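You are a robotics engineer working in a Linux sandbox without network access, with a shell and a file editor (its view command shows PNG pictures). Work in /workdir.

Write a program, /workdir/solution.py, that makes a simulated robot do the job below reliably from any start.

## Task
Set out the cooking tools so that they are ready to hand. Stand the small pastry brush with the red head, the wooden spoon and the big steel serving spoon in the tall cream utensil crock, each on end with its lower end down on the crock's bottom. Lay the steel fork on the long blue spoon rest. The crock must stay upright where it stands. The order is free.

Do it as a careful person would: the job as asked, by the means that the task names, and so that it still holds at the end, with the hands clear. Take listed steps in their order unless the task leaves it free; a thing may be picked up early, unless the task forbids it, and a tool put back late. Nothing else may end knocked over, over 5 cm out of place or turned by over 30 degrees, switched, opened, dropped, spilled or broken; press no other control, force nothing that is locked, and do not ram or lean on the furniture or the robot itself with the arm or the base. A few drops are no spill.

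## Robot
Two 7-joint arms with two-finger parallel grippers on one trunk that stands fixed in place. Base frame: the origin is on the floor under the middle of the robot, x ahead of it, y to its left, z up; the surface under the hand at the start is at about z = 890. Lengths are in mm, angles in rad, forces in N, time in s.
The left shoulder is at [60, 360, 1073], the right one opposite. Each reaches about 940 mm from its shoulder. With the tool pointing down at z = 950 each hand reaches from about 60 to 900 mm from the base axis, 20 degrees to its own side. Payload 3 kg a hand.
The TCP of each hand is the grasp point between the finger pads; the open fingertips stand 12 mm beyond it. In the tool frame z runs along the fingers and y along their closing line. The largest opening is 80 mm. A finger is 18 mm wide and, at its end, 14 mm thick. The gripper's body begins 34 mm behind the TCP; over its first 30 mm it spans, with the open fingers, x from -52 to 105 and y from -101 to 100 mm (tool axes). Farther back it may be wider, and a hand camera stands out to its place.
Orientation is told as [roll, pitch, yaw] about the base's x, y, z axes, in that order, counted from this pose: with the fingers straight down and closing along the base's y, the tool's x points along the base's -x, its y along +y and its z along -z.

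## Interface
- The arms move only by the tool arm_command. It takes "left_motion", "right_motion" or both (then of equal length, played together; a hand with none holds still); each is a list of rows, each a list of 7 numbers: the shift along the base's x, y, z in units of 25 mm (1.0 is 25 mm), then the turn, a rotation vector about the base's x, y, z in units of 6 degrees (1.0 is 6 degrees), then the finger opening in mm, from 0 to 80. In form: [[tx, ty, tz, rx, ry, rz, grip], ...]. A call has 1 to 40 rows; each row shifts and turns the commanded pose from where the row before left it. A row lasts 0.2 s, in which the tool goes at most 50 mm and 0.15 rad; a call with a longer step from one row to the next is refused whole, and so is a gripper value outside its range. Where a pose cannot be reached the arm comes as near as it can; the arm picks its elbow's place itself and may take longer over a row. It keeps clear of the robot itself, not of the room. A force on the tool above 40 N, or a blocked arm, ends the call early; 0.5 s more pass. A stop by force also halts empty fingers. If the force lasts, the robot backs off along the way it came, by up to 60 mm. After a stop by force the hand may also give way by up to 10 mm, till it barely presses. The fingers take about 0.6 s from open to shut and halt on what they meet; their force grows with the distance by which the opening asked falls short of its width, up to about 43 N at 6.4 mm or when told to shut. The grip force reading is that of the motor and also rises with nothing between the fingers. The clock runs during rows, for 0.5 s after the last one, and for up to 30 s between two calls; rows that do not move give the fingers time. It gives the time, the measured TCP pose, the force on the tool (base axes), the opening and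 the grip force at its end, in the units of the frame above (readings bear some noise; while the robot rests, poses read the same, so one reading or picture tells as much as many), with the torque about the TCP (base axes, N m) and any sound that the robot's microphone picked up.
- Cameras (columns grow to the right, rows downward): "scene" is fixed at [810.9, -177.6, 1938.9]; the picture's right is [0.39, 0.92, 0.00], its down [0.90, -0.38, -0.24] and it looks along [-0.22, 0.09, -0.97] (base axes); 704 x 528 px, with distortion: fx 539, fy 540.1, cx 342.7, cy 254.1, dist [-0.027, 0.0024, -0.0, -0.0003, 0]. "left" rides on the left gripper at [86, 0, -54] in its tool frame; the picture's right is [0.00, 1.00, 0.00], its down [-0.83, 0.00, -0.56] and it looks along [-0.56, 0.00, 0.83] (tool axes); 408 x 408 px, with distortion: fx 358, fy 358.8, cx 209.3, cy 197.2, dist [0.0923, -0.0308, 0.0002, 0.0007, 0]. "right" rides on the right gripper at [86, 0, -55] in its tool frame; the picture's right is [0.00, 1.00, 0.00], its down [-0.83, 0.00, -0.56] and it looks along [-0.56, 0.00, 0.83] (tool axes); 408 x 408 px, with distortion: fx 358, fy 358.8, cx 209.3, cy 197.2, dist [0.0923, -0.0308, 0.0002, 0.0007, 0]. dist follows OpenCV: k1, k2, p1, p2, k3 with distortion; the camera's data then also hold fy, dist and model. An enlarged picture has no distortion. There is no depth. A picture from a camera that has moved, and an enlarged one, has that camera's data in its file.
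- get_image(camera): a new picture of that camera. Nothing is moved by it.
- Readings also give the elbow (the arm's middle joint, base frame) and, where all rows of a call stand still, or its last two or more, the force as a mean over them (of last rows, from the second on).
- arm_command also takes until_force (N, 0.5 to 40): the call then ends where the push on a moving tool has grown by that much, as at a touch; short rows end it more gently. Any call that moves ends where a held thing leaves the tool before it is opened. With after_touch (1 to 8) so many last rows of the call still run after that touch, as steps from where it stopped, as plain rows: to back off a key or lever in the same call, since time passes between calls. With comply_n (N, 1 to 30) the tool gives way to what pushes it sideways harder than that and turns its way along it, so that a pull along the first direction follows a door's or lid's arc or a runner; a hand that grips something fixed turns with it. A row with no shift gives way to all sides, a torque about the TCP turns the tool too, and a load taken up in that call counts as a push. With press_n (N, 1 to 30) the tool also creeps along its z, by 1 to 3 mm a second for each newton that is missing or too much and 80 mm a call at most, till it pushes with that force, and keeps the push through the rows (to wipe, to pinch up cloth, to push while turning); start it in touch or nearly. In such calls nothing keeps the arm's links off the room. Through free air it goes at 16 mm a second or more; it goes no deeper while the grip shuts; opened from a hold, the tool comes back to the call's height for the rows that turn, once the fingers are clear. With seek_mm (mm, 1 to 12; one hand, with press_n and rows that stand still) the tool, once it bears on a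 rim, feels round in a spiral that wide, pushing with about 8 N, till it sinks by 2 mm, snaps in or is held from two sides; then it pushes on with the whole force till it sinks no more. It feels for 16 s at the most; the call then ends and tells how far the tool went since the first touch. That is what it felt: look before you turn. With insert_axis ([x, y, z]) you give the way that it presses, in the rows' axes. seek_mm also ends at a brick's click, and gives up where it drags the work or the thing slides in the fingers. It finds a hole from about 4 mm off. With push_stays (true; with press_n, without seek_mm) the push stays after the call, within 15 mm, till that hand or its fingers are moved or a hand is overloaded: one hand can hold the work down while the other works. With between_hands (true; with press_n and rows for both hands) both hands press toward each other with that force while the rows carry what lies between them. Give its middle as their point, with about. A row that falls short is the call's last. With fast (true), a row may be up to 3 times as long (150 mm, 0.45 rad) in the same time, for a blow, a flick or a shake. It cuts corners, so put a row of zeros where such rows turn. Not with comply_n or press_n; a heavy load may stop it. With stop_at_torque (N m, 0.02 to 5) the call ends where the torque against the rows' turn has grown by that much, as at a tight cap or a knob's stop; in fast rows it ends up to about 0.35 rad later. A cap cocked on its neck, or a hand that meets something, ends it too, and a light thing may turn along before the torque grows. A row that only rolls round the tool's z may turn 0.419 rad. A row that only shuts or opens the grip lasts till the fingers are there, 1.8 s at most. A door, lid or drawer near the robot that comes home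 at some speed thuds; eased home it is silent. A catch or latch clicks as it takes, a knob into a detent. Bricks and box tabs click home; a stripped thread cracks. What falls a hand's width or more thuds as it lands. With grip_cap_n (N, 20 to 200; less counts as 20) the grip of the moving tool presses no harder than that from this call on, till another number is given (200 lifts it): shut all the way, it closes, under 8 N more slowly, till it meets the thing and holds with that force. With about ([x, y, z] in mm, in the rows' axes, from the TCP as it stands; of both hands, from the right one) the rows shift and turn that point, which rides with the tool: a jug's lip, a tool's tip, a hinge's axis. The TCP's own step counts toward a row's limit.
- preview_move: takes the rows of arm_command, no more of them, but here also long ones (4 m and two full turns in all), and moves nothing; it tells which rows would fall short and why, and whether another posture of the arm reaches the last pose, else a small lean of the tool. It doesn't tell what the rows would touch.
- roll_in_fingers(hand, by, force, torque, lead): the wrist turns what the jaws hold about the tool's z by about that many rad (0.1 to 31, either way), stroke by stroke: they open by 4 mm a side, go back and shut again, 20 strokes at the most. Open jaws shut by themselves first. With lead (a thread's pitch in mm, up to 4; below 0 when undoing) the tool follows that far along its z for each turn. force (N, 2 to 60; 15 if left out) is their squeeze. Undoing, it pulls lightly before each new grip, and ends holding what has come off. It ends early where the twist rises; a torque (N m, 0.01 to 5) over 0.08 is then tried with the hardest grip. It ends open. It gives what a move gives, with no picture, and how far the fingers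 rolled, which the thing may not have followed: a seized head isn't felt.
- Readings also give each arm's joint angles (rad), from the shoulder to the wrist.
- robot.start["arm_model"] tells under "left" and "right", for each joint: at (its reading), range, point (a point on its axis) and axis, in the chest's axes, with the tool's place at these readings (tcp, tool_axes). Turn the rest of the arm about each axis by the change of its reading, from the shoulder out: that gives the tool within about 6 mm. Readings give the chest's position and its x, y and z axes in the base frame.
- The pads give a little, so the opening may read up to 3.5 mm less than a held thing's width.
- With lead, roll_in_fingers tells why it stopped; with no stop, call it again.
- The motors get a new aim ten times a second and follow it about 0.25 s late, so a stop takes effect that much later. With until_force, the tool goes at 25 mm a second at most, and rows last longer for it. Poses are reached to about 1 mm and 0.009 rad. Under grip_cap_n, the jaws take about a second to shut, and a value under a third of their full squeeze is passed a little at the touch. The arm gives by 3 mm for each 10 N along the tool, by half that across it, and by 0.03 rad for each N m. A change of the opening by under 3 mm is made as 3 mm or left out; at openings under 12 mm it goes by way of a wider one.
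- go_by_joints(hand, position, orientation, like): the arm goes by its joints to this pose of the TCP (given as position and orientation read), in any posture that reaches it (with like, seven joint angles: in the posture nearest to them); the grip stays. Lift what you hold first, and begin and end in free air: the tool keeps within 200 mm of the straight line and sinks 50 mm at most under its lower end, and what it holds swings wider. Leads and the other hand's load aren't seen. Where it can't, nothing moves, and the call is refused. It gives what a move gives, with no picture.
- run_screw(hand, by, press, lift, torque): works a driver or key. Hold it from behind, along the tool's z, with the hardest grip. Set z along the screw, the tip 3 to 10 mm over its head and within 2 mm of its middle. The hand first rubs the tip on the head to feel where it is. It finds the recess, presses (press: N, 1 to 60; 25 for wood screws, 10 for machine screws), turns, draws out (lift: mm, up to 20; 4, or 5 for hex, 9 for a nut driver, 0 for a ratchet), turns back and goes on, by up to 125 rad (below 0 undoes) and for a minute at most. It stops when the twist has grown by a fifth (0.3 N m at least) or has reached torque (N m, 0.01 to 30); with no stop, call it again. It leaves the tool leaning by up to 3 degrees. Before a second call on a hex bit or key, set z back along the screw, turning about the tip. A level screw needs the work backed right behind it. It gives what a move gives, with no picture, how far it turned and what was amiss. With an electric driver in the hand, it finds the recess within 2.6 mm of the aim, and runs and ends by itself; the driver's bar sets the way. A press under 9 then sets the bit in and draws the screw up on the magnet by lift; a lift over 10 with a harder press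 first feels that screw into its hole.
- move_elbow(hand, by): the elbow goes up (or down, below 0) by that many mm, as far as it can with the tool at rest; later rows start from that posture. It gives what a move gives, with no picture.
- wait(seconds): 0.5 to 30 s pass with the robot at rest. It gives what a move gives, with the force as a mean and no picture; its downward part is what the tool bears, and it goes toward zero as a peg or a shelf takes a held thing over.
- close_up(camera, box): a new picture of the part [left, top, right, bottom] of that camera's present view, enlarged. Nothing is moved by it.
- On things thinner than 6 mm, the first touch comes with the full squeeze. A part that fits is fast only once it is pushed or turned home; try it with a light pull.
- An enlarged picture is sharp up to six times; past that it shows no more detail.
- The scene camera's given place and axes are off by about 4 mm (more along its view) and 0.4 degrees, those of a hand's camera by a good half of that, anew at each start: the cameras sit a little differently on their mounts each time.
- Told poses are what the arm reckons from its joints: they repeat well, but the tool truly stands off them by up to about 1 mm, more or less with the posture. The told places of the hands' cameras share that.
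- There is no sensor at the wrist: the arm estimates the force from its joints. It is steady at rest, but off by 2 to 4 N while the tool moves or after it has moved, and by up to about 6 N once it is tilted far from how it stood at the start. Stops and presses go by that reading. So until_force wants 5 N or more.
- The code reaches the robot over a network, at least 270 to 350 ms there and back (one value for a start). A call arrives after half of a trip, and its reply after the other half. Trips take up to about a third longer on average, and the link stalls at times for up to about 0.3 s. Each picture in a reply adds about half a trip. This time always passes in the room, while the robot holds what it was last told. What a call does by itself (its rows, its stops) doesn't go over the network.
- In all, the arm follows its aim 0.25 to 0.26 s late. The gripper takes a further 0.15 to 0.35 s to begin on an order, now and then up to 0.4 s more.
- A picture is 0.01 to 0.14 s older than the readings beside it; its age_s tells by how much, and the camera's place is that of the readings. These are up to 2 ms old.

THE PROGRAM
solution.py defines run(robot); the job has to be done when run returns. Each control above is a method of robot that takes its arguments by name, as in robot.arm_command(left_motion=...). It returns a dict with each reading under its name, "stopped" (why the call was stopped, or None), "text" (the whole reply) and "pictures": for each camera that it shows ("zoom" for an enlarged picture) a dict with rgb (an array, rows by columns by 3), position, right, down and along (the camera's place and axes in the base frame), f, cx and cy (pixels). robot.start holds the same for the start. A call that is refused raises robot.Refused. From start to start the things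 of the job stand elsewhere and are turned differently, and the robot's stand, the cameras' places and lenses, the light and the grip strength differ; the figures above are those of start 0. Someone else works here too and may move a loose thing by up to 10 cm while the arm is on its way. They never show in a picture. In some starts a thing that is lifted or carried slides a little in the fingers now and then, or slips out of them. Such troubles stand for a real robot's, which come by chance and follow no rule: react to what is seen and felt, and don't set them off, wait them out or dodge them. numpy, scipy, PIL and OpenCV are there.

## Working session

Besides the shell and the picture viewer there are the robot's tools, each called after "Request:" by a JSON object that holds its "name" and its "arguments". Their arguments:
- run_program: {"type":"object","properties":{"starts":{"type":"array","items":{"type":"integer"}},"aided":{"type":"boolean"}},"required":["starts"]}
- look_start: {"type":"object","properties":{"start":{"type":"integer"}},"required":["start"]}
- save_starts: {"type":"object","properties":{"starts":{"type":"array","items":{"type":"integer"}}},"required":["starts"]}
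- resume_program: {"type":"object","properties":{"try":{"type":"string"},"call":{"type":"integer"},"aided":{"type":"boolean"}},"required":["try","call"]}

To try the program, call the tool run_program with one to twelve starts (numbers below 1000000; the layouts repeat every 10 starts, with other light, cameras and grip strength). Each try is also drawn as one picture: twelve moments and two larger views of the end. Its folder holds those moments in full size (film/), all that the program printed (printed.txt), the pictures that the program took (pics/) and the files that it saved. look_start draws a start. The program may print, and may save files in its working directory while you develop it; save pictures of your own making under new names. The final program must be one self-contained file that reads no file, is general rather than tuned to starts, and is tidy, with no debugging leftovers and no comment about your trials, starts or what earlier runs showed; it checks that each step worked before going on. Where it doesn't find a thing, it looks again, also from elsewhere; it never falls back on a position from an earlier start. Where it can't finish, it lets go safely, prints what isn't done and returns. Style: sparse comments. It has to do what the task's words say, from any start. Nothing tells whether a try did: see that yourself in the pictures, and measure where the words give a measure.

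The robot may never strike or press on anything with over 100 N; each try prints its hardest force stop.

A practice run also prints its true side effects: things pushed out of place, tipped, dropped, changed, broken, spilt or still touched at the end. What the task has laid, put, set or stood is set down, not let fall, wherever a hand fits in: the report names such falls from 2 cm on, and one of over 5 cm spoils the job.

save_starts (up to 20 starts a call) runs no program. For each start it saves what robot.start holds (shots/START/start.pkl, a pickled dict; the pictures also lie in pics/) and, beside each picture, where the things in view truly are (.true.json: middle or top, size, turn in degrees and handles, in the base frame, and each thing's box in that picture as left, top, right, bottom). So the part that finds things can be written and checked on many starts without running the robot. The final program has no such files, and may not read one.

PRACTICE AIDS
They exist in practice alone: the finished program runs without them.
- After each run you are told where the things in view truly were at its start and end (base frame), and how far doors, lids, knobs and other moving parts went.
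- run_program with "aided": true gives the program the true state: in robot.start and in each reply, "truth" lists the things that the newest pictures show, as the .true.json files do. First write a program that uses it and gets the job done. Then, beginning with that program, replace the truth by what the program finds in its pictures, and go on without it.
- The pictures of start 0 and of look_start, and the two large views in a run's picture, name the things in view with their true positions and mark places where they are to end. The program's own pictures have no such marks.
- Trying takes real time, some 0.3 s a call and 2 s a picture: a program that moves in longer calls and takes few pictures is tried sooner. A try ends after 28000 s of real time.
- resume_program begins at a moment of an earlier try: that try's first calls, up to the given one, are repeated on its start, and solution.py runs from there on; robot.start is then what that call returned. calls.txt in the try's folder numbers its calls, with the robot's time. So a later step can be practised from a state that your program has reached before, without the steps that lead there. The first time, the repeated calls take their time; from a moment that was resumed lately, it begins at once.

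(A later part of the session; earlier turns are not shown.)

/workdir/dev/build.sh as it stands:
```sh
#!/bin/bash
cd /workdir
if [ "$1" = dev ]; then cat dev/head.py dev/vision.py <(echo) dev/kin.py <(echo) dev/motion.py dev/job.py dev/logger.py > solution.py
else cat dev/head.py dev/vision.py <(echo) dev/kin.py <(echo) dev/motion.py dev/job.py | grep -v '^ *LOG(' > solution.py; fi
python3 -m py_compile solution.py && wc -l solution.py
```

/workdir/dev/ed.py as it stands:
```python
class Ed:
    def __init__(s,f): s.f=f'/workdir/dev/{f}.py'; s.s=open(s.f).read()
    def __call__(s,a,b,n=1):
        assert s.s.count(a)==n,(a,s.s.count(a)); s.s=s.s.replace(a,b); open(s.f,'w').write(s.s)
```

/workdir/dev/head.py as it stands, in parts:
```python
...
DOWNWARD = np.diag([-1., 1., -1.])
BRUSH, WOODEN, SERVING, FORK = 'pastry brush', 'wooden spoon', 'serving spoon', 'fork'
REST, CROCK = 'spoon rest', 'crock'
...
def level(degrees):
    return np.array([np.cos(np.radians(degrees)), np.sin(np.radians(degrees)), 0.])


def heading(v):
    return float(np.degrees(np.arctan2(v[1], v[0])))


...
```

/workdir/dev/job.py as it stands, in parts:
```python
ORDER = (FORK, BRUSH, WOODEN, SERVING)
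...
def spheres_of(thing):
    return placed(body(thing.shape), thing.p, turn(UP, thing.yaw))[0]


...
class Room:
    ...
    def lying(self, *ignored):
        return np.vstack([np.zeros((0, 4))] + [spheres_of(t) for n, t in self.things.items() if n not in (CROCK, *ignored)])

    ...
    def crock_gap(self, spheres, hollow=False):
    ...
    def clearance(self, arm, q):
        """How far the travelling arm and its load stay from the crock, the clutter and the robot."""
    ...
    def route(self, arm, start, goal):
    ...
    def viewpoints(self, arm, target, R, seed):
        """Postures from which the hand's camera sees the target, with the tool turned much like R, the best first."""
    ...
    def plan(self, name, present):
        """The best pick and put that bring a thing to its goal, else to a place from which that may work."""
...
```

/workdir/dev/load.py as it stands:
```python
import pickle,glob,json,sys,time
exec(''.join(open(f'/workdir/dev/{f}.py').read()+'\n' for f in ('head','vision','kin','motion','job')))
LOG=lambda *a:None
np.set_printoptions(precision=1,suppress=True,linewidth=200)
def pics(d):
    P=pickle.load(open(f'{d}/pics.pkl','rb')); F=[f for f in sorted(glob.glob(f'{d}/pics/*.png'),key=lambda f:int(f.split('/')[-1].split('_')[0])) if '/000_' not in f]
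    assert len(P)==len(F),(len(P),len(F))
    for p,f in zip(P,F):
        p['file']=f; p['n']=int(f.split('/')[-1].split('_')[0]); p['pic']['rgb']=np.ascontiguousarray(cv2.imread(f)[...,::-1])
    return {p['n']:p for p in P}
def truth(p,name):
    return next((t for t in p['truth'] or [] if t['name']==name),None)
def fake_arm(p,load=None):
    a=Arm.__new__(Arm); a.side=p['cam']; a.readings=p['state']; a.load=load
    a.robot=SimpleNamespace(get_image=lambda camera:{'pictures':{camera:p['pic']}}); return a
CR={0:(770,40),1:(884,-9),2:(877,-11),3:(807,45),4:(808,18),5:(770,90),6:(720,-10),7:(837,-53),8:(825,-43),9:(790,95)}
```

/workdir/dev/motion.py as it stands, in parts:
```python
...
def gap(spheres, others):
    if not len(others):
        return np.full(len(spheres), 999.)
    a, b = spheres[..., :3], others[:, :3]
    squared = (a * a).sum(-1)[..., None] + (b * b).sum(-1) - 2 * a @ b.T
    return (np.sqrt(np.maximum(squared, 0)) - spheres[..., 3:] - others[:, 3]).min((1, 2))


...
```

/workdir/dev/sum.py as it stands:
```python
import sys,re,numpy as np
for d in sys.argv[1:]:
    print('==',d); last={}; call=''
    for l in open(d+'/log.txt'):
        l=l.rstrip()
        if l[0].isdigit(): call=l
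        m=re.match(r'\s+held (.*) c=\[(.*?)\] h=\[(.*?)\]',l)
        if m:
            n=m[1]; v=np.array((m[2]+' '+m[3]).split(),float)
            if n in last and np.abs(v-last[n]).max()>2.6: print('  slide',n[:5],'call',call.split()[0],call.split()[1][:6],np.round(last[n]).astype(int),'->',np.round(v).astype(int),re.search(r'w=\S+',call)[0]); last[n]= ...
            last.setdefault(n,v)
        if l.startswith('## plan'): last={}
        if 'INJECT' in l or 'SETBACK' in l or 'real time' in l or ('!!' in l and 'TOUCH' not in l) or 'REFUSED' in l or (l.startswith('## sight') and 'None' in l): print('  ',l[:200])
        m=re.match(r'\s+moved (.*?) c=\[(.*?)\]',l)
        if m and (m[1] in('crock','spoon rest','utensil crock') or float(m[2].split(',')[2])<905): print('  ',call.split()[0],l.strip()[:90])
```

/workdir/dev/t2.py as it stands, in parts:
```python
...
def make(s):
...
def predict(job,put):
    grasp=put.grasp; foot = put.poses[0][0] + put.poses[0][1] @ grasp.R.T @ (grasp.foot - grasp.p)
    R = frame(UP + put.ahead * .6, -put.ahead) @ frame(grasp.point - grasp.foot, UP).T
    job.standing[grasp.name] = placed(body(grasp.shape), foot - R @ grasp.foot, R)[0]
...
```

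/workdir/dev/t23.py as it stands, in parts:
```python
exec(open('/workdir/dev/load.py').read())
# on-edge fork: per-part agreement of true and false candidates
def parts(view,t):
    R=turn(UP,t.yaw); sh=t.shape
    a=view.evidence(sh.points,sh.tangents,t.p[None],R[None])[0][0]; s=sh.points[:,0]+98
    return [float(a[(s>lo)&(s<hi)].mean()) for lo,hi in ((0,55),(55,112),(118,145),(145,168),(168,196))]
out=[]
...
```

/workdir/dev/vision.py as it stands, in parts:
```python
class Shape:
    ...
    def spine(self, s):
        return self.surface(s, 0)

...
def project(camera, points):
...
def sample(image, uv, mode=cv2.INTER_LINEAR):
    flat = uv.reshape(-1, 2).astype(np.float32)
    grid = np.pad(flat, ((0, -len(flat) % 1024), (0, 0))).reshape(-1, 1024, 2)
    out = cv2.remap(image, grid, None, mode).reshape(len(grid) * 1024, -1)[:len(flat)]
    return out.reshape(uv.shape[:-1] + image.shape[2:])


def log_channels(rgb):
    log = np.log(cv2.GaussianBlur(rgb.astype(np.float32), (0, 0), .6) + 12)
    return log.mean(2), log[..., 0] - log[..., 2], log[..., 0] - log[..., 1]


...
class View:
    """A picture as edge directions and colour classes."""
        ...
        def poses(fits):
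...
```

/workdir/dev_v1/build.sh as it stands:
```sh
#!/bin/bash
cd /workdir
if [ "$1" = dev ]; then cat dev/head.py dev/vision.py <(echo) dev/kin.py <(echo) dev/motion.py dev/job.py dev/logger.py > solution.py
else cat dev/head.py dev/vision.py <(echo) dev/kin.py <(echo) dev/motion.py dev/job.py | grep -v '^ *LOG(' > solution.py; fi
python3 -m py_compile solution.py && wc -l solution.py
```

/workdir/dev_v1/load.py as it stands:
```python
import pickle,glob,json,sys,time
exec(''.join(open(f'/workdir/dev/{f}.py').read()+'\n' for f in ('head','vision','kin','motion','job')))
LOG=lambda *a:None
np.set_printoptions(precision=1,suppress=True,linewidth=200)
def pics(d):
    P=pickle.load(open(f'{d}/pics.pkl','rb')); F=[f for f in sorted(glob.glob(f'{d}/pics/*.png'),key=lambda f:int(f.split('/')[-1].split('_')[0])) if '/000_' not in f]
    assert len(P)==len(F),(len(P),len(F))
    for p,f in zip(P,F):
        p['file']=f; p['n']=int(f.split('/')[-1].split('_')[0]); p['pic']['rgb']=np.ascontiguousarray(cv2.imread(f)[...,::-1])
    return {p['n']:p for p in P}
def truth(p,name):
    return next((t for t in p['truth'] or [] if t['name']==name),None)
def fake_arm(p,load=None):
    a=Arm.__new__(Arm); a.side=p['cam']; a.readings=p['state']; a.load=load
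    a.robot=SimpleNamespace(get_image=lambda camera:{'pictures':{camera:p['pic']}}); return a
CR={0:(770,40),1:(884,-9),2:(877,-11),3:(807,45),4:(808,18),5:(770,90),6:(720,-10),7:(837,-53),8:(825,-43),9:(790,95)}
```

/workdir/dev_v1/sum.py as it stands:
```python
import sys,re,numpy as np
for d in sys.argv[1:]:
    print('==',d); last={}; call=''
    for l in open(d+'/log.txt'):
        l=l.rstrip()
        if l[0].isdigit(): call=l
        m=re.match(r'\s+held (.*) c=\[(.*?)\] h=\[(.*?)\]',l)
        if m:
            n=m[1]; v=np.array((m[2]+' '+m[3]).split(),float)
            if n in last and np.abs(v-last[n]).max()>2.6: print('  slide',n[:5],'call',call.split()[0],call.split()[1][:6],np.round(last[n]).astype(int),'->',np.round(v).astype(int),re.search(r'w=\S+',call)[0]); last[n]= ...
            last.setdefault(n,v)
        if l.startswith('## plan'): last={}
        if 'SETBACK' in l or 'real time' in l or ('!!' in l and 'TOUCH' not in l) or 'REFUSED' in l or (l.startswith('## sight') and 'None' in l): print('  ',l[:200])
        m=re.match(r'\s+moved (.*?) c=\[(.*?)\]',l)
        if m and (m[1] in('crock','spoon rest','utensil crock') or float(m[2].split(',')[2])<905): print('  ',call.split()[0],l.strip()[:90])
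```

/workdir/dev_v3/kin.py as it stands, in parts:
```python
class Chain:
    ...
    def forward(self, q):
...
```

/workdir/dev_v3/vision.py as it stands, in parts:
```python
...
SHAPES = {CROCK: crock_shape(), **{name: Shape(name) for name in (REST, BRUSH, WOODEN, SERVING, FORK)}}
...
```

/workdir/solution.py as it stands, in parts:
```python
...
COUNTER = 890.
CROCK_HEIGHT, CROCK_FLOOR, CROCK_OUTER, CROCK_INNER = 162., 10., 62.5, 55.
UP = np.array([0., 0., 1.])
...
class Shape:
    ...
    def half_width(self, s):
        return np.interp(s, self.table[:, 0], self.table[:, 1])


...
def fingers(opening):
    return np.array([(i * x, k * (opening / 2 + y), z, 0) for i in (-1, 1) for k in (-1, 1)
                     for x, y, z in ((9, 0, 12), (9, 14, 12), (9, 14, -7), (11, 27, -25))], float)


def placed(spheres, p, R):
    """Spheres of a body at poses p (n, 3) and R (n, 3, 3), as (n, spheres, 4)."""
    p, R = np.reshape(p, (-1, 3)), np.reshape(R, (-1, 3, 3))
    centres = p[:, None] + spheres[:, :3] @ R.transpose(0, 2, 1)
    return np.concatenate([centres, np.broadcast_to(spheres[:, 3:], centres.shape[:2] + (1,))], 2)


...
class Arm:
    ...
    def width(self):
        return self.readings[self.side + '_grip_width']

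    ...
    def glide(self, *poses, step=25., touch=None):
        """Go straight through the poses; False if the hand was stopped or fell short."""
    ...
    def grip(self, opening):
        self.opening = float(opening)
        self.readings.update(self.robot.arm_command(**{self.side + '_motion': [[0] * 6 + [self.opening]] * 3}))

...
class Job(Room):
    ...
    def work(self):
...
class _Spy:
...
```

```bash
cd /workdir && python3 - <<'E'
s=open('dev/t23.py').read()
s=s.replace("    return [float(a[(s>lo)&(s<hi)].mean()) for lo,hi in ((0,55),(55,112),(118,145),(145,168),(168,196))]",
"""    k=np.linspace(5,190,40); out=[]
    for d in (6,):
        L,Rr=[sample(view.tone,project(view.camera,t.p+(sh.spine(k)+[0,q*d,0])@R.T)) for q in (-1,1)]
        D=(L-Rr).reshape(4,10,3).mean(1); out+=list(np.abs(D).mean(0))
    return out""")
s=s.replace("# on-edge","""_init=View.__init__
def _i(self,camera,rgb,seen):
    _init(self,camera,rgb,seen); self.tone=cv2.GaussianBlur(np.dstack(log_channels(rgb)),(0,0),1.5)
View.__init__=_i
# on-edge""")
open('dev/t24.py','w').write(s)
E
python3 dev/t24.py runs/011_start5* runs/009_start2[0-5]; python3 - <<'E'
import pickle,numpy as np
o=pickle.load(open('/tmp/edge.pkl','rb'))
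for key in (lambda t:t[0],lambda t:t[0]-.5*max(0,np.dot(t[-1],[1,1.5,1.5])-.3)):
    for t in sorted(o,key=key)[::-1][:18]: print(round(key(t),2),round(t[0],2),*t[2:7],np.round(t[7],2))
    print()
E
```

```text
0.75 0.75 59 scene -101 [552.0, -204.0] 165 [0.17 0.05 0.03]
0.72 0.72 25 scene 101 [596.0, 7.0] 10 [0.33 0.47 0.17]
0.67 0.67 23 scene 101 [780.0, -42.0] 116 [0.38 0.42 0.2 ]
0.67 0.67 53 scene 101 [786.0, -42.0] 114 [0.3  0.45 0.22]
0.65 0.65 58 scene 101 [595.0, -76.0] 9 [0.16 0.46 0.18]
0.64 0.64 59 scene -101 [457.0, 211.0] -131 [0.53 0.14 0.09]
0.64 0.64 59 scene -101 [457.0, 211.0] -131 [0.52 0.14 0.09]
0.63 0.63 20 scene -101 [450.0, -149.0] -136 [0.38 0.06 0.03]
0.62 0.62 23 scene -101 [801.0, -108.0] 106 [0.72 0.96 0.48]
0.61 0.61 56 scene -101 [508.0, 228.0] -33 [0.3  0.16 0.07]
0.61 0.61 59 scene -101 [704.0, 160.0] -85 [0.43 0.02 0.01]
0.61 0.61 53 scene -101 [550.0, 314.0] 36 [0.37 0.07 0.03]
0.6 0.6 59 scene -101 [702.0, 169.0] -87 [0.5  0.01 0.01]
0.6 0.6 56 scene 101 [842.0, 187.0] -84 [0.81 0.05 0.02]
0.6 0.6 57 scene -101 [358.0, 305.0] -116 [0.23 0.21 0.1 ]
0.6 0.6 59 hand -101 [562.0, -209.0] 166 [0.28 0.03 0.01]
0.6 0.6 58 scene -101 [527.0, 301.0] 6 [0.34 0.06 0.02]
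0.59 0.59 59 scene -101 [701.0, 171.0] -87 [0.49 0.02 0.01]

0.75 0.75 59 scene -101 [552.0, -204.0] 165 [0.17 0.05 0.03]
0.58 0.6 59 hand -101 [562.0, -209.0] 166 [0.28 0.03 0.01]
0.57 0.57 59 hand -101 [561.0, -207.0] 165 [0.16 0.04 0.02]
0.56 0.57 23 scene -101 [607.0, -217.0] 158 [0.26 0.03 0.01]
0.56 0.56 25 scene 101 [905.0, -417.0] 7 [0.1  0.07 0.02]
0.55 0.55 25 scene -101 [890.0, -417.0] 173 [0.15 0.08 0.02]
0.55 0.55 24 scene -101 [264.0, 193.0] -94 [0.03 0.07 0.04]
0.53 0.55 53 scene -101 [610.0, -224.0] 157 [0.27 0.03 0.02]
0.52 0.52 52 scene 101 [431.0, -212.0] -115 [0.16 0.05 0.03]
0.52 0.61 59 scene -101 [704.0, 160.0] -85 [0.43 0.02 0.01]
0.52 0.6 58 scene -101 [527.0, 301.0] 6 [0.34 0.06 0.02]
0.51 0.63 20 scene -101 [450.0, -149.0] -136 [0.38 0.06 0.03]
0.5 0.61 53 scene -101 [550.0, 314.0] 36 [0.37 0.07 0.03]
0.49 0.6 59 scene -101 [702.0, 169.0] -87 [0.5  0.01 0.01]
0.48 0.58 23 scene -101 [545.0, 316.0] 36 [0.35 0.07 0.03]
0.48 0.48 54 scene -101 [304.0, 507.0] -95 [0.07 0.06 0.03]
0.48 0.53 51 scene 101 [348.0, 479.0] 95 [0.24 0.07 0.04]
0.48 0.59 59 scene -101 [701.0, 171.0] -87 [0.49 0.02 0.01]
```

```bash
cd /workdir && python3 - <<'E'
exec(open('dev/ed.py').read())
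v=Ed('vision')
v("""        channels = log_channels(rgb)
        self.edges""","""        channels = log_channels(rgb)
        self.tone = cv2.GaussianBlur(np.dstack(channels), (0, 0), 1.5)
        self.edges""")
v("""    def line_responses(self):
""",'''    def step_across(self, shape, p, R):
        """How much the ground differs from one side of a thin shape to the other, as at the edge of something else."""
        s = np.linspace(5, shape.length - 5, 40)
        left, right = (sample(self.tone, project(self.camera, p + (shape.spine(s) + np.outer(k * (shape.half_width(s) + 5), [0, 1, 0])) @ R.T))
                       for k in (-1, 1))
        return np.abs((left - right).reshape(4, 10, 3).mean(1)).mean(0) @ [1, 1.5, 1.5]

    def line_responses(self):
''')
v("""-.4, .3) - .15
""","""-.4, .3) - .15
            if shape.on_edge:
                score -= .5 * max(0, self.step_across(shape, p, R) - .3)
""")
j=Ed('job')
j("""                arm.grip(max(pick.opening, min(80, arm.width() + 8)))
""","""                arm.grip(max(pick.opening, min(80, arm.width() + 8)))
                self.unconfirmed.append(thing)
""")
j("""abs(skew) / 7 + abs(roll) / 14 +""","""abs(skew) / 7 + abs(roll + 20 * grasp.shape.sin) / 14 +""")
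j("""        arm.glide((p - put.ahead * 28 + UP * 4, R), step=10)
""","""        over_rim = COUNTER + CROCK_HEIGHT + 8 - placed(fingers(80), p, R)[..., 2].min()
        arm.glide((p - put.ahead * 14 + UP * 2, R), (p - put.ahead * 28 + UP * max(4, over_rim), R), step=10)
""")
E
cat > dev/build_resume.sh <<'E'
#!/bin/bash
# dev build that can be resumed: $1 = layout, $2 = python statement run on the new job
cd /workdir; dev/build.sh dev >/dev/null
cat >> solution.py <<EOF

def run(robot):
    old = _pickle.load(open('/workdir/shots/$1/start.pkl', 'rb'))
    spy = _Spy(robot)
    spy.start = {**old, **robot.start, 'pictures': old['pictures']}
    job = Job(spy)
    $2
    print(job.work())
EOF
E
chmod +x dev/build_resume.sh; dev/build_resume.sh 9 "job.handled.add(FORK)"; python3 dev/t2.py | cut -c1-230; sed -n 28,32p runs/011_start59/calls.txt | cut -c1-150
```

```text
0 | fork r (103, 196, 0) 0.2 0.5 | past l (186, 0, 30) 0.0 0.6 az0 s0 l22 | wood r (183, 0, 30) 0.0 1.0 az0 s24 l16 | serv l (172, 0, 30) 0.0 2.3 az0 s-24 l11 1.8s
1 | fork l (103, 0, 15) 0.1 0.0 | past l (186, 0, 20) 1.7 2.2 az-15 s0 l16 | wood l (183, 0, 20) 0.4 2.1 az-15 s24 l16 | serv l (172, 0, 20) 0.4 3.9 az-15 s-24 l6 2.2s
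2 | fork r (103, 196, 15) 0.3 0.0 | past l (186, 0, 20) 0.4 2.0 az-15 s0 l16 | wood l (183, 0, 20) 0.4 1.9 az-15 s24 l16 | serv r (172, 0, 20) 0.4 2.8 az0 s-24 l6 2.2s
3 | fork r (103, 196, 0) 0.2 0.0 | past l (18, 208, 30) 6.0 0.4 az0 s0 l22 | wood l (183, 0, 30) 0.3 1.2 az-15 s24 l16 | serv l (172, 0, 30) 0.0 3.3 az0 s-32 l11 1.7s
4 | fork r (103, 0, 0) 0.0 0.1 | past r (186, 0, 30) 0.1 0.8 az0 s0 l22 | wood l (183, 0, 30) 0.1 1.0 az0 s24 l16 | serv l (172, 0, 30) 1.3 2.3 az0 s-24 l11 1.9s
5 | fork r (103, 196, 28) 0.5 1.5 | past r (186, 0, 30) 0.1 1.0 az15 s0 l22 | wood l (183, 0, 20) 0.4 1.0 az0 s24 l16 | serv l (172, 0, 30) 0.0 3.0 az0 s-24 l11 1.7s
6 | fork r (103, 0, 0) 0.0 0.7 | past l (18, 208, 30) 6.0 0.5 az0 s0 l22 | wood l (183, 0, 20) 0.4 1.4 az-15 s24 l16 | serv l (172, 0, 30) 0.0 3.4 az0 s-32 l11 1.9s
7 | fork r (103, 0, 15) 0.1 0.0 | past r (186, 0, 30) 0.0 0.5 az0 s0 l22 | wood r (183, 0, 30) 0.0 0.9 az0 s24 l16 | serv l (172, 0, 20) 1.1 3.8 az0 s-24 l6 1.8s
8 | fork r (103, 0, 0) 0.0 0.1 | past l (186, 0, 30) 0.0 1.5 az-15 s0 l16 | wood r (183, 0, 30) 0.0 1.1 az0 s24 l16 | serv l (172, 0, 20) 0.4 2.8 az-15 s-24 l11 1.8s
9 | fork r (103, 196, 28) 0.5 3.3 | past l (18, 208, 30) 6.0 0.4 az0 s0 l22 | wood r (183, 0, 20) 0.4 2.4 az15 s32 l16 | serv l (172, 0, 30) 0.0 3.2 az0 s-32 l11 1.8s
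28 52.5 s arm_command
29 54.7 s arm_command
30 58.1 s go_by_joints
31 58.4 s close_up
32 58.9 s close_up
```

Request:
{"name": "resume_program", "arguments": {"try": "runs/011_start59", "call": 30, "aided": true}}

```text
start 59: the program ran to its end; ended at 413 s after 176 calls; force stops 0; side effects: none; picture: runs/012_start59/film.png
truly, at the start (base frame, mm): pastry brush middle [633.0, 155.0, 896.0], turned -77.0 degrees; crock top [790.0, 95.0, 900.0], turned -14.0 degrees; wooden spoon middle [610.0, -106.0, 898.0], turned -5.0 degrees; serving spoon middle [480.0, 219.0, 901.0], turned -121.0 degrees; fork middle [544.0, -185.0, 901.0], turned 172.0 degrees; spoon rest middle [877.0, -58.0, 904.0], turned -5.0 degrees; utensil crock middle [790.0, 95.0, 970.0], turned -14.0 degrees; courgette slice middle [782.0, 312.0, 906.0], turned -90.0 degrees; courgette slice middle [789.0, 300.0, 906.0], turned -90.0 degrees; courgette slice middle [796.0, 287.0, 906.0], turned -90.0 degrees; courgette slice middle [775.0, 325.0, 902.0], turned -90.0 degrees
truly, at the end (base frame, mm): pastry brush middle [813.0, 94.0, 995.0], turned -175.0 degrees; wooden spoon middle [816.0, 107.0, 1018.0], turned 7.0 degrees; serving spoon middle [813.0, 73.0, 1012.0], turned -8.0 degrees; fork middle [869.0, -57.0, 913.0], turned -1.0 degrees; spoon rest middle [877.0, -58.0, 904.0], turned -4.0 degrees
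truly, parts that move: kitchen scale tare button slides from 0 (shut) to 2 (open) mm: -0 at the start, -0 to -0 on the way, -0 at the end
wooden spoon - it slipped out of the fingers
solution.py:376: RuntimeWarning: Mean of empty slice.
  score += .5 * np.clip((agree[i] - straight)[shape.slanted].mean(), -.4, .3) - .15
  ret = ret.dtype.type(ret / rcount)
serving spoon - it does not reach the bottom
[]
```

```bash
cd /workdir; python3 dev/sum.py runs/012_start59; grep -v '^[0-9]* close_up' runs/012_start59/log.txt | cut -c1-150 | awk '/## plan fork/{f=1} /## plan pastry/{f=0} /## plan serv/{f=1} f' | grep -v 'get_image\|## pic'
```

```text
== runs/012_start59
   34 moved spoon rest c=[877.0, -54.0, 904.0] yaw=-4.0 tilt=18 z=[878.0, 931.0] h=None
   35 moved spoon rest c=[877.0, -58.0, 904.0] yaw=-4.0 tilt=1 z=[889.0, 919.0] h=None
  slide pastr call 51 arm_co [71  0 53 37  1 34] -> [68  0 57 36  0 37] w=16.8
  slide pastr call 54 go_by_ [68  0 57 36  0 37] -> [64  0 59 32  0 37] w=16.8
  slide pastr call 57 arm_co [64  0 59 32  0 37] -> [59  0 62 28  0 39] w=16.5
   78 arm_command r t=212.0 p=[653.4, -108.8, 996.0] w=0.0 F=[-0.1, -0.2, -0.4] !! stopped in row 7 (right hand): the held thing left the tool; the commanded pose is now the measured one
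   78 moved wooden spoon c=[619.0, -108.0, 898.0] yaw=-3.0 tilt=6 z=[888.0, 908.0] h=[[563.0, -1
   ## SETBACK wooden spoon it slipped out of the fingers
  slide servi call 125 go_by_ [27 -1 28 58 -1 48] -> [23  0 26 57  0 44] w=8.7
  slide servi call 128 arm_co [23  0 26 57  0 44] -> [23  0 24 58  0 37] w=8.1
  slide pastr call 129 arm_co [39 12 78  6 12 59] -> [27 12 50 -8 13 32] w=8.1
   ## SETBACK serving spoon it does not reach the bottom
  slide servi call 132 go_by_ [23  0 24 58  0 37] -> [23  0 23 59  0 34] w=8.1
  slide servi call 134 arm_co [23  0 23 59  0 34] -> [19  0 28 51  0 47] w=8.1
  slide pastr call 160 arm_co [45 11 75 10 12 59] -> [36 11 62  1 12 45] w=8.7
## plan fork right 103 196 28 0.51 3.09 spoon rest
21 go_by_joints r t=99.7 p=[556.3, -207.8, 996.3] w=79.8 F=[0.5, -1.4, 2.2] dq=0.02
22 arm_command r t=102.7 p=[556.5, -208.0, 941.0] w=24.4 F=[-0.2, 0.5, 1.6]
## near fork [-1.6  -0.89  0.  ] 0.35 0.67 0.44
24 arm_command r t=105.5 p=[556.9, -207.6, 920.3] w=24.4 F=[1.3, -0.2, 1.1]
25 arm_command r t=107.7 p=[557.1, -207.7, 906.9] w=24.4 F=[1.7, 1.2, 2.0]
26 arm_command r t=109.5 p=[557.4, -207.6, 907.2] w=2.5 F=[1.7, 2.6, 3.6]
      held fork c=[-7.8 -1.5  4. ] h=[-32.3  -0.3  -8. ] foot=882.0
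## width 2.50 2.28
28 arm_command r t=112.1 p=[556.3, -208.3, 996.2] w=2.5 F=[0.1, -0.2, 0.3]
      held fork c=[-7.9 -1.7  3.9] h=[-32.5  -0.3  -8. ] foot=971.0
29 go_by_joints r t=114.3 p=[657.1, -175.0, 1057.7] w=2.5 F=[0.0, -0.5, 0.5] dq=0.04
      held fork c=[-7.8 -1.6  4.4] h=[-32.3  -0.2  -7. ] foot=1010.0
30 go_by_joints r t=118.7 p=[875.1, -56.4, 990.8] w=2.2 F=[0.9, -0.5, 2.2] dq=0.06
      held fork c=[-6.55 -0.64  4.66] h=[-31.1   1.1  -7.4] foot=968.0
31 arm_command r t=120.9 p=[875.5, -57.1, 954.8] w=2.2 F=[1.7, 2.0, -0.8]
      held fork c=[-6.89 -1.37  4.64] h=[-31.5   0.4  -7.5] foot=932.0
## near spoon rest [5.   4.03 0.  ] -1.50 0.93 0
33 arm_command r t=123.1 p=[875.6, -57.1, 935.6] w=2.2 F=[2.0, -0.1, 0.9]
      held fork c=[-5.99 -1.3   4.83] h=[-31.5   0.3  -7.7] foot=912.0
34 arm_command r t=125.5 p=[875.2, -57.1, 922.5] w=2.5 F=[0.8, 2.0, 2.0]
      held fork c=[-6.94 -1.22  5.35] h=[-31.5   0.5  -6.9] foot=901.0
      moved spoon rest c=[877.0, -54.0, 904.0] yaw=-4.0 tilt=18 z=[878.0, 931.0] h=None
## laid 2.07
35 arm_command r t=127.1 p=[875.4, -57.1, 921.2] w=13.4 F=[1.1, 2.6, -1.2]
      moved fork c=[870.0, -59.0, 913.0] yaw=0.0 tilt=68 z=[894.0, 933.0] h=[[843.0, -62.0, 911.0]]
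      moved spoon rest c=[877.0, -58.0, 904.0] yaw=-4.0 tilt=1 z=[889.0, 919.0] h=None
36 arm_command r t=129.1 p=[875.9, -57.3, 989.9] w=13.4 F=[2.0, 1.4, 1.4]
      moved fork c=[869.0, -57.0, 913.0] yaw=-1.0 tilt=69 z=[894.0, 933.0] h=[[842.0, -59.0, 911.0]]
37 arm_command r t=131.1 p=[875.9, -57.1, 990.4] w=80.1 F=[2.4, 1.4, 1.7]
38 go_by_joints r t=132.4 p=[867.1, -96.8, 1106.0] w=80.1 F=[1.8, 2.8, -0.6] dq=0.06
## sight spoon rest ([7.  1.9 0. ] -3.85 0.92 False)
## sight fork ([-11.   -2.2   0. ] -1.05 0.74 True)
## on rest -10.78 -2.94 2.80 0.74
40 go_by_joints r t=138.1 p=[698.4, -510.7, 1219.1] w=80.1 F=[2.7, 0.8, 1.7] dq=0.03
41 go_by_joints r t=141.1 p=[340.1, -649.4, 1223.2] w=80.1 F=[1.5, -1.5, 1.5] dq=0.02
42 go_by_joints l t=144.3 p=[626.4, 182.3, 1108.2] w=79.5 F=[0.8, -0.4, -0.2] dq=0.12
## sight pastry brush ([-0.3  -2.04  0.  ] -76.95 0.92 False)
## plan serving spoon left 172 0 30 0.02 1.87 crock
116 go_by_joints l t=288.8 p=[462.1, 186.1, 1002.6] w=79.8 F=[0.1, -0.2, -0.6] dq=0.04
117 arm_command l t=292.0 p=[462.4, 185.6, 946.7] w=30.0 F=[-1.1, 2.0, 0.3]
## near serving spoon [ 5.6 -1.   0. ] 0.10 0.84 0.73
119 arm_command l t=294.6 p=[461.4, 186.6, 926.1] w=30.0 F=[-0.1, 2.3, -0.2]
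120 arm_command l t=296.8 p=[461.4, 186.5, 912.2] w=30.0 F=[0.0, 1.0, -0.9]
121 arm_command l t=298.6 p=[461.4, 186.5, 912.2] w=9.0 F=[0.2, 0.9, -0.6]
      held serving spoon c=[26.7 -0.6 28.5] h=[58.4 -0.6 48.1] foot=889.0
## width 9.00 7.62
123 arm_command l t=301.3 p=[461.9, 185.7, 1002.0] w=9.0 F=[0.3, -0.2, -2.6]
      held serving spoon c=[26.9 -0.1 28.4] h=[58.6 -0.1 48. ] foot=979.0
## crock ([1.4 1.  0. ] 0.85)
125 go_by_joints l t=306.5 p=[802.3, 82.6, 1318.7] w=8.7 F=[-1.2, -0.3, -1.5] dq=0.00
      held serving spoon c=[23.4  0.4 26.1] h=[56.8  0.4 43.9] foot=1150.0
126 go_by_joints l t=307.9 p=[801.6, 82.1, 1249.4] w=8.7 F=[-1.0, -0.8, -1.5] dq=0.01
      held serving spoon c=[22.7 -0.1 26.4] h=[56.1 -0.1 44.3] foot=1081.0
## put [1. 0. 0.] -12.00 16 1.87 pivot 6.00
128 arm_command l t=315.8 p=[801.8, 82.9, 1084.0] w=8.1 F=[-0.2, -0.7, 0.3]
      held pastry brush c=[39.  11.9 78.2] h=[ 5.9 11.9 58.9] foot=900.0
      held serving spoon c=[23.3  0.1 23.5] h=[58.3  0.1 37.3] foot=928.0
129 arm_command l t=319.4 p=[805.6, 82.4, 1053.1] w=8.1 F=[-1.2, -1.8, 3.1]
      held pastry brush c=[26.7 11.7 50.4] h=[-8.2 12.6 32.1] foot=900.0
      held serving spoon c=[23.4  0.7 23.7] h=[58.8 -0.3 37.8] foot=899.0
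## stood -15.00
130 arm_command l t=323.6 p=[802.4, 83.0, 1248.3] w=8.1 F=[-0.7, -1.3, -0.9]
      held serving spoon c=[23.6  0.  23.6] h=[58.   0.1 37.2] foot=1085.0
## SETBACK serving spoon it does not reach the bottom
131 go_by_joints l t=325.2 p=[801.8, 83.8, 1319.4] w=8.1 F=[1.0, -1.2, -1.6] dq=0.01
      held serving spoon c=[23.3  0.2 24.1] h=[57.7 -0.7 37.7] foot=1156.0
132 go_by_joints l t=329.4 p=[461.7, 186.2, 1002.0] w=8.1 F=[-1.1, 0.0, -2.4] dq=0.05
      held serving spoon c=[23.2  0.5 22.6] h=[59.  -0.3 33.9] foot=952.0
133 arm_command l t=333.4 p=[462.7, 186.1, 928.9] w=8.1 F=[0.3, 1.3, 2.5]
      held serving spoon c=[22.5  0.4 24.1] h=[57.9 -0.3 36.1] foot=883.0
134 arm_command l t=336.1 p=[462.7, 186.1, 915.8] w=8.1 F=[-0.6, 0.4, 0.3] !! stopped in row 8 (left hand): TOUCH
      held serving spoon c=[18.8  0.  27.7] h=[50.7  0.2 47. ] foot=889.0
## laid 3.71
135 arm_command l t=337.9 p=[461.5, 186.1, 915.6] w=16.2 F=[-0.1, -0.1, -0.2]
136 arm_command l t=340.3 p=[461.3, 186.3, 1002.1] w=16.2 F=[0.2, 1.5, 0.2]
137 arm_command l t=342.3 p=[461.3, 186.2, 1001.9] w=79.8 F=[0.2, 1.4, 0.2]
138 go_by_joints l t=345.4 p=[339.2, 650.5, 1223.0] w=79.8 F=[-0.4, 0.6, -0.9] dq=0.02
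## survey crock ([791.   96.1 890. ] 0.00 0.77)
## survey spoon rest ([880. -58. 890.] -4.40 0.92)
## survey pastry brush None
## survey wooden spoon None
## survey serving spoon ([475.7 213.3 890. ] -120.75 0.79)
## on rest -6.58 -5.88 1.05 0.67
145 go_by_joints l t=358.2 p=[462.6, 189.9, 1107.8] w=79.8 F=[-1.5, 0.6, -2.2] dq=0.02
## sight serving spoon ([ 3.82 -1.17  0.  ] -120.95 0.78 False)
## plan serving spoon left 172 0 30 0.02 1.87 crock
147 go_by_joints l t=361.3 p=[459.4, 178.3, 1002.1] w=79.8 F=[-0.1, -0.4, -0.7] dq=0.03
148 arm_command l t=364.5 p=[459.1, 178.6, 947.1] w=29.4 F=[-0.9, -0.5, 0.2]
## near serving spoon [ 5.6 -1.   0. ] 0.10 0.82 0.75
150 arm_command l t=367.2 p=[459.2, 179.3, 925.5] w=29.4 F=[-0.9, 0.5, -1.4]
151 arm_command l t=369.4 p=[459.6, 180.0, 911.8] w=29.4 F=[-1.5, 0.2, -0.3]
152 arm_command l t=371.2 p=[459.5, 179.6, 912.3] w=8.7 F=[-0.9, 0.2, -0.3]
      held serving spoon c=[25.9 -0.2 28. ] h=[58.4 -0.7 47.9] foot=888.0
## width 8.70 7.62
154 arm_command l t=373.9 p=[459.7, 178.9, 1001.5] w=8.7 F=[0.2, -0.4, -1.7]
      held serving spoon c=[26.3 -0.7 28.4] h=[58.9  0.1 47.3] foot=977.0
## crock ([1.4 1.  0. ] 0.85)
156 go_by_joints l t=379.1 p=[801.7, 83.0, 1318.7] w=8.7 F=[1.3, -1.4, -0.6] dq=0.01
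      held serving spoon c=[26.7 -1.  28.3] h=[58.8 -1.  47.7] foot=1146.0
157 go_by_joints l t=380.4 p=[801.7, 82.7, 1249.3] w=8.7 F=[-0.5, -1.2, -0.8] dq=0.01
      held serving spoon c=[27.2 -0.7 28.7] h=[59.3 -0.7 48.1] foot=1076.0
## put [1. 0. 0.] -12.00 16 1.87 pivot 10.00
159 arm_command l t=388.4 p=[801.8, 82.7, 1083.6] w=8.7 F=[-0.3, -2.0, -1.1]
      held pastry brush c=[45.1 11.1 75.3] h=[10.3 12.2 58.9] foot=900.0
      held serving spoon c=[26.3 -0.8 28.3] h=[58.7 -0.8 48. ] foot=914.0
160 arm_command l t=391.3 p=[804.7, 82.8, 1067.5] w=8.7 F=[-0.2, -1.8, -0.4] !! stopped in row 10 (left hand): TOUCH
      held pastry brush c=[35.8 11.1 61.8] h=[ 1.3 12.1 44.8] foot=900.0
      held serving spoon c=[26.4 -0.8 28.1] h=[59.2 -0.8 47.8] foot=899.0
## stood -0.60
## crock None
162 arm_command l t=393.2 p=[803.5, 82.7, 1068.3] w=8.7 F=[-0.5, -2.3, -1.3]
      held pastry brush c=[35.3 11.2 63.2] h=[ 0.8 11.2 46.2] foot=900.0
      held serving spoon c=[26.8 -0.7 28.9] h=[59.  -0.7 47.8] foot=900.0
163 arm_command l t=395.0 p=[803.5, 82.8, 1068.4] w=23.8 F=[-0.6, -2.3, -0.6]
      moved pastry brush c=[813.0, 94.0, 995.0] yaw=-175.0 tilt=64 z=[900.0, 1091.0] h=[[830.0, 95.0, 1030.0]]
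      moved serving spoon c=[813.0, 73.0, 1012.0] yaw=-8.0 tilt=56 z=[892.0, 1131.0] h=[[791.0, 76.0, 982.0]]
164 arm_command l t=396.6 p=[775.7, 83.3, 1074.9] w=23.8 F=[0.1, -1.5, 0.3]
165 arm_command l t=398.8 p=[775.9, 83.4, 1074.9] w=79.8 F=[0.0, -1.5, 0.2]
166 arm_command l t=401.0 p=[694.0, 82.3, 1128.0] w=79.8 F=[0.5, -0.1, -0.4]
167 go_by_joints l t=403.7 p=[703.2, 117.1, 1244.7] w=79.8 F=[-0.2, -0.5, -0.6] dq=0.06
## sight crock ([1.6 0.9 0. ] 0.00 0.64 True)
## standing wooden spoon 0.68 [ 816.6  102.5 1011.8]
## standing pastry brush 0.60 [814.6  89.6 996.3]
## standing serving spoon 0.54 [ 803.3   85.2 1017.8]
169 go_by_joints l t=407.4 p=[605.6, 478.4, 1272.1] w=79.8 F=[-0.3, -0.3, 0.8] dq=0.20
170 go_by_joints l t=410.4 p=[340.1, 650.1, 1223.2] w=79.8 F=[-1.3, 0.8, 0.7] dq=0.02
## survey crock ([791.   96.1 890. ] 0.00 0.65)
## survey spoon rest ([880. -58. 890.] -4.40 0.92)
## survey pastry brush None
## survey wooden spoon None
## survey serving spoon None
## on rest -6.58 -6.02 1.05 0.65
```

```bash
cd /workdir && python3 - <<'E'
exec(open('dev/ed.py').read())
v=Ed('vision')
v("""            score += .5 * np.clip((agree[i] - straight)[shape.slanted].mean(), -.4, .3) - .15
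""","""            score += .5 * np.clip((agree[i] - straight) @ shape.slanted / max(1, shape.slanted.sum()), -.4, .3) - .15
""")
E
cat > dev/t25.py <<'E'
exec(open('/workdir/dev/t2.py').read().split("if __name__")[0])
import copy,collections
rng=np.random.default_rng(int(sys.argv[1])); C=collections.Counter(); bad=[]
for s in range(10):
    job=make(s)
    for n in ORDER:
        home=job.things[n]; k=0
        while k<int(sys.argv[2]):
            t=SimpleNamespace(shape=home.shape,p=home.p+level(rng.uniform(0,360))*rng.uniform(40,100),yaw=home.yaw+rng.uniform(-20,20))
            sp=spheres_of(t)[None]
            if gap(sp,job.lying(n))[0]<3 or job.crock_gap(sp)[0]<3 or t.p[0]<350: continue
            k+=1; job.things[n]=t
            try: a,b=job.plan(n,None); r='shift' if b.goal is None else 'ok'
            except Setback: r='NONE'; bad.append((s,n,t.p,t.yaw)); print(s,n,t.p[:2],round(t.yaw),'gap',gap(sp,job.lying(n)),job.crock_gap(sp),flush=True)
            C[n,r]+=1
        job.things[n]=home
        a,b=job.plan(n,None); del job.things[n]
        if b.goal==CROCK: predict(job,b)
print(sorted(C.items())); pickle.dump(bad,open(f'/tmp/bad{sys.argv[1]}.pkl','wb'))
E
(OMP_NUM_THREADS=1 python3 dev/t25.py 1 10 > /tmp/mc1.txt &) ; OMP_NUM_THREADS=1 python3 dev/t25.py 2 10 > /tmp/mc2.txt; sleep 20; cat /tmp/mc1.txt /tmp/mc2.txt; for d in runs/00[7-9]* runs/011*; do grep -B30 'it has been moved' $d/log.txt 2>/dev/null| grep 'moved .* c=' | tail -1 | cut -c1-75 | sed "s|^|$d|"; done
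```

```text
[(('fork', 'ok'), 100), (('pastry brush', 'ok'), 100), (('serving spoon', 'ok'), 99), (('serving spoon', 'shift'), 1), (('wooden spoon', 'ok'), 85), (('wooden spoon', 'shift'), 15)]
[(('fork', 'ok'), 100), (('pastry brush', 'ok'), 99), (('pastry brush', 'shift'), 1), (('serving spoon', 'ok'), 100), (('wooden spoon', 'ok'), 93), (('wooden spoon', 'shift'), 7)]
runs/008_start0      moved fork c=[512.0, -203.0, 901.0] yaw=-137.0 tilt=0 z=[890.0, 912.0
runs/008_start5      moved fork c=[478.0, -109.0, 901.0] yaw=-115.0 tilt=0 z=[890.0, 912.0
runs/008_start7      moved fork c=[472.0, -170.0, 901.0] yaw=26.0 tilt=0 z=[890.0, 912.0] 
runs/009_start20      moved serving spoon c=[545.0, 424.0, 901.0] yaw=86.0 tilt=11 z=[884.0
runs/009_start22      moved wooden spoon c=[628.0, -31.0, 898.0] yaw=0.0 tilt=0 z=[890.0, 9
runs/009_start23      moved fork c=[639.0, -160.0, 901.0] yaw=164.0 tilt=0 z=[890.0, 912.0]
runs/009_start28      moved fork c=[552.0, -236.0, 901.0] yaw=21.0 tilt=0 z=[890.0, 912.0] 
runs/009_start29      moved fork c=[478.0, -164.0, 901.0] yaw=172.0 tilt=0 z=[890.0, 912.0]
runs/009_start33      moved fork c=[587.0, -124.0, 901.0] yaw=166.0 tilt=0 z=[890.0, 912.0]
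runs/011_start54      moved pastry brush c=[419.0, 93.0, 896.0] yaw=-139.0 tilt=0 z=[890.0,
```

```bash
cd /workdir && cat > dev/t26.py <<'E'
exec(open('/workdir/dev/t2.py').read().split("if __name__")[0])
import collections
rng=np.random.default_rng(int(sys.argv[1])); C=collections.Counter()
BOX={REST:((650,890),(-260,-50)),FORK:((410,620),(-290,-110)),BRUSH:((370,650),(20,270)),WOODEN:((470,640),(-190,40)),SERVING:((370,590),(110,450))}
def setq(a,q):
    p,R=a.chain.forward(q)[:2]; a.readings[a.side+'_joint angles']=q; a.readings[a.side+'_position']=p[0]; a.readings[a.side+'_orientation']=Rot.from_matrix(R[0]@DOWNWARD).as_euler('xyz')
for it in range(int(sys.argv[2])):
    job=make(int(rng.integers(10))); job.things={CROCK:SimpleNamespace(p=np.array([rng.uniform(690,910),rng.uniform(-80,120),890.]),yaw=0)}
    for n,(bx,by) in BOX.items():
        while True:
            t=SimpleNamespace(shape=SHAPES[n],p=np.array([rng.uniform(*bx),rng.uniform(*by),890.]),yaw=rng.uniform(-180,180)); sp=spheres_of(t)[None]
            if gap(sp,job.lying())[0]>20 and job.crock_gap(sp)[0]>25: break
        job.things[n]=t
    job.homes={n:job.things[n] for n in ORDER}
    for n in ORDER:
        r='NONE'
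        try:
            for k in range(3):
                a,b=job.plan(n,None); arm=a.arm; r='route'
                V=job.viewpoints(arm,job.things[n].p+UP*8,a.poses[0][1],a.posture)
                if not len(V): r='noview'; break
                job.route(arm,arm.rest_posture,V[0]); job.route(arm,V[0],a.posture)
                old=job.things.pop(n); arm.grasp,arm.origin=a.grasp,a
                job.route(arm,a.posture,b.posture); arm.grasp=None
                if b.goal is None:
                    R=b.poses[0][1]@a.grasp.R.T; job.things[n]=SimpleNamespace(shape=old.shape,p=b.p,yaw=heading(R[:,0])); r='shiftloop'; continue
                if b.goal==CROCK: predict(job,b)
                r='ok' if k==0 else f'shift{k}'; break
        except Setback as e: r+=' '+str(e)[:12]
        for x in job.arms: x.grasp=None
        C[n,r]+=1
        if r not in('ok','shift1'): print(it,n,r,'crock',job.things[CROCK].p[:2],'rest',job.things[REST].p[:2],round(job.things[REST].yaw),'thing',job.homes[n].p[:2],round(job.homes[n].yaw),flush=True)
        job.things.pop(n,None)
print(sorted(C.items()))
E
(OMP_NUM_THREADS=1 python3 dev/t26.py 1 80 > /tmp/mc1.txt 2>&1 &) ; OMP_NUM_THREADS=1 python3 dev/t26.py 2 80 > /tmp/mc2.txt 2>&1; sleep 30; cat /tmp/mc1.txt /tmp/mc2.txt
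```

```text
5 fork shiftloop crock [800.1 -64.6] rest [ 724.2 -176.9] 159 thing [ 452.3 -112.1] 93
31 serving spoon route no free way  crock [877.8 -50. ] rest [674.7 -80.8] 39 thing [494.5 416. ] 153
42 serving spoon route no free way  crock [701.7  36.4] rest [ 799.7 -136.8] 177 thing [467.4 313.1] 147
60 serving spoon route no free way  crock [791.2  56.7] rest [ 830.6 -226.5] -177 thing [550.8 365.5] 159
75 serving spoon noview crock [762.9  31.1] rest [ 728.5 -131.4] -5 thing [419.5 441.8] 175
[(('fork', 'ok'), 79), (('fork', 'shiftloop'), 1), (('pastry brush', 'ok'), 80), (('serving spoon', 'noview'), 1), (('serving spoon', 'ok'), 73), (('serving spoon', 'route no free way '), 3), (('serving spoon', 'shift1'), 3), (('wooden spoon', 'ok'), 69), (('wooden spoon', 'shift1'), 11)]
15 fork shiftloop crock [698.8 -76.9] rest [864.1 -72. ] -116 thing [ 603.7 -216.8] 7
22 fork shiftloop crock [719.2 -28.3] rest [ 816.5 -105.4] 33 thing [ 437.9 -166.4] 61
26 serving spoon shiftloop crock [893.4 -56.8] rest [ 827.8 -189.1] -50 thing [479.1 416.1] 138
32 fork shiftloop crock [694.2 107.3] rest [886.9 -51.6] -82 thing [ 515.1 -161.2] -140
36 fork shiftloop crock [859.6  25.8] rest [797.4 -91.8] 165 thing [ 600.2 -117.8] -35
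[(('fork', 'ok'), 76), (('fork', 'shiftloop'), 4), (('pastry brush', 'ok'), 80), (('serving spoon', 'ok'), 74), (('serving spoon', 'shift1'), 5), (('serving spoon', 'shiftloop'), 1), (('wooden spoon', 'ok'), 71), (('wooden spoon', 'shift1'), 9)]
```

```bash
cd /workdir && cat > dev/t27.py <<'E'
exec(open('/workdir/dev/t2.py').read().split("if __name__")[0])
def T(n,x,y,yaw): return SimpleNamespace(shape=SHAPES[n],p=np.array([x,y,890.]),yaw=yaw)
for s in (0,3,7):
  for c,t in (((877.8,-50),(494.5,416,153)),((701.7,36.4),(467.4,313,147)),((791,56.7),(550.8,365.5,159)),((763,31),(419.5,441.8,175))):
    job=make(s); job.things={CROCK:T(CROCK,*c,0),SERVING:T(SERVING,*t)}; job.homes={SERVING:job.things[SERVING]}
    a,b=job.plan(SERVING,None); arm=a.arm
    V=job.viewpoints(arm,job.things[SERVING].p+UP*8,a.poses[0][1],a.posture)
    o=f'{s} {t} {arm.side} {a.grasp.key[1:]} {b.goal} cost {a.cost:.1f} {b.cost:.1f} views {len(V)} q={a.posture} -> {b.posture}'
    for nm,(x,y,g) in dict(park=(arm.rest_posture,V[0] if len(V) else a.posture,None),down=(V[0] if len(V) else a.posture,a.posture,None),carry=(a.posture,b.posture,a.grasp)).items():
        arm.grasp,arm.origin=g,a
        try: job.route(arm,x,y)
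        except Setback: o+=f' FAIL {nm} {job.clearance(arm,np.linspace(x,y,11))}'
    print(o)
E
python3 dev/t27.py
```

```text
0 (494.5, 416, 153) left (172, 0, 20) crock cost 1.8 8.2 views 19 q=[-2.2  1.2  1.9  2.7 -1.2  1.  -3.1] -> [ 0.5  1.  -0.1  0.6 -0.3  0.5  0.4] FAIL carry [  47.9   14.7  -51.6 -140.3 -205.1 -229.9 -215.2 -168.4  -93.4   14.2   21.5]
0 (467.4, 313, 147) left (172, 0, 30) crock cost 2.2 2.0 views 14 q=[-2.1  1.3  1.9  2.9 -1.3  0.9 -2.9] -> [ 0.5  0.2 -0.   1.7 -0.7  0.6  0.9] FAIL carry [  47.2  -20.2 -123.  -204.9 -242.4 -233.1 -190.8 -132.2  -62.3   12.6   21.6]
0 (550.8, 365.5, 159) left (172, 0, 30) crock cost 1.3 1.9 views 20 q=[-2.1  0.9  1.8  2.7 -1.2  0.6 -2.8] -> [ 0.5  0.4 -0.   1.3 -0.5  0.6  0.7] FAIL carry [  47.2    9.7  -46.7  -97.7 -124.3 -124.  -101.8  -63.8  -11.6   25.4   21.6]
0 (419.5, 441.8, 175) left (172, 0, 30) crock cost 2.7 2.0 views 0 q=[-0.3 -0.4 -0.3  2.6 -2.7 -0.5 -1. ] -> [ 0.5  0.4 -0.   1.4 -0.6  0.7  0.8]
3 (494.5, 416, 153) left (172, 0, 20) crock cost 1.8 8.2 views 19 q=[-2.2  1.2  1.9  2.7 -1.2  1.  -3.1] -> [ 0.5  1.  -0.1  0.6 -0.3  0.5  0.4] FAIL carry [  47.9   14.8  -51.4 -139.9 -204.7 -229.5 -214.8 -168.1  -93.1   14.3   21.5]
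3 (467.4, 313, 147) left (172, 0, 30) crock cost 2.2 2.0 views 14 q=[-2.1  1.3  1.9  2.9 -1.3  0.9 -2.9] -> [ 0.5  0.2 -0.   1.7 -0.7  0.6  0.9] FAIL carry [  47.2  -20.1 -123.  -205.1 -242.7 -233.3 -191.  -132.3  -62.4   12.6   21.6]
3 (550.8, 365.5, 159) left (172, 0, 30) crock cost 1.3 1.9 views 20 q=[-2.1  0.9  1.8  2.7 -1.2  0.6 -2.8] -> [ 0.5  0.4 -0.   1.3 -0.5  0.6  0.7] FAIL carry [  47.2    9.6  -46.9  -98.  -124.7 -124.4 -102.1  -64.1  -11.8   25.5   21.6]
3 (419.5, 441.8, 175) left (172, 0, 30) crock cost 2.8 2.0 views 0 q=[-0.3 -0.4 -0.3  2.6 -2.7 -0.5 -1. ] -> [ 0.5  0.4 -0.   1.4 -0.6  0.7  0.8]
7 (494.5, 416, 153) left (172, 0, 20) crock cost 1.8 8.2 views 19 q=[-2.2  1.2  1.9  2.7 -1.2  1.  -3.1] -> [ 0.5  1.  -0.1  0.6 -0.3  0.5  0.4] FAIL carry [  47.9   14.9  -51.  -139.4 -204.1 -228.9 -214.3 -167.7  -92.8   14.5   21.5]
7 (467.4, 313, 147) left (172, 0, 30) crock cost 2.2 2.0 views 14 q=[-2.1  1.3  1.9  2.9 -1.3  0.9 -2.9] -> [ 0.5  0.2 -0.   1.7 -0.7  0.6  0.9] FAIL carry [  47.2  -20.1 -122.9 -204.8 -242.4 -233.  -190.8 -132.1  -62.3   12.6   21.6]
7 (550.8, 365.5, 159) left (172, 0, 30) crock cost 1.3 1.9 views 20 q=[-2.1  0.9  1.8  2.7 -1.2  0.6 -2.8] -> [ 0.5  0.4 -0.   1.3 -0.5  0.6  0.7] FAIL carry [  47.2    9.7  -46.6  -97.5 -124.1 -123.8 -101.7  -63.7  -11.5   25.4   21.6]
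7 (419.5, 441.8, 175) left (172, 0, 30) crock cost 2.7 2.0 views 0 q=[-0.3 -0.4 -0.3  2.6 -2.7 -0.5 -1. ] -> [ 0.5  0.4 -0.   1.4 -0.6  0.7  0.8]
```

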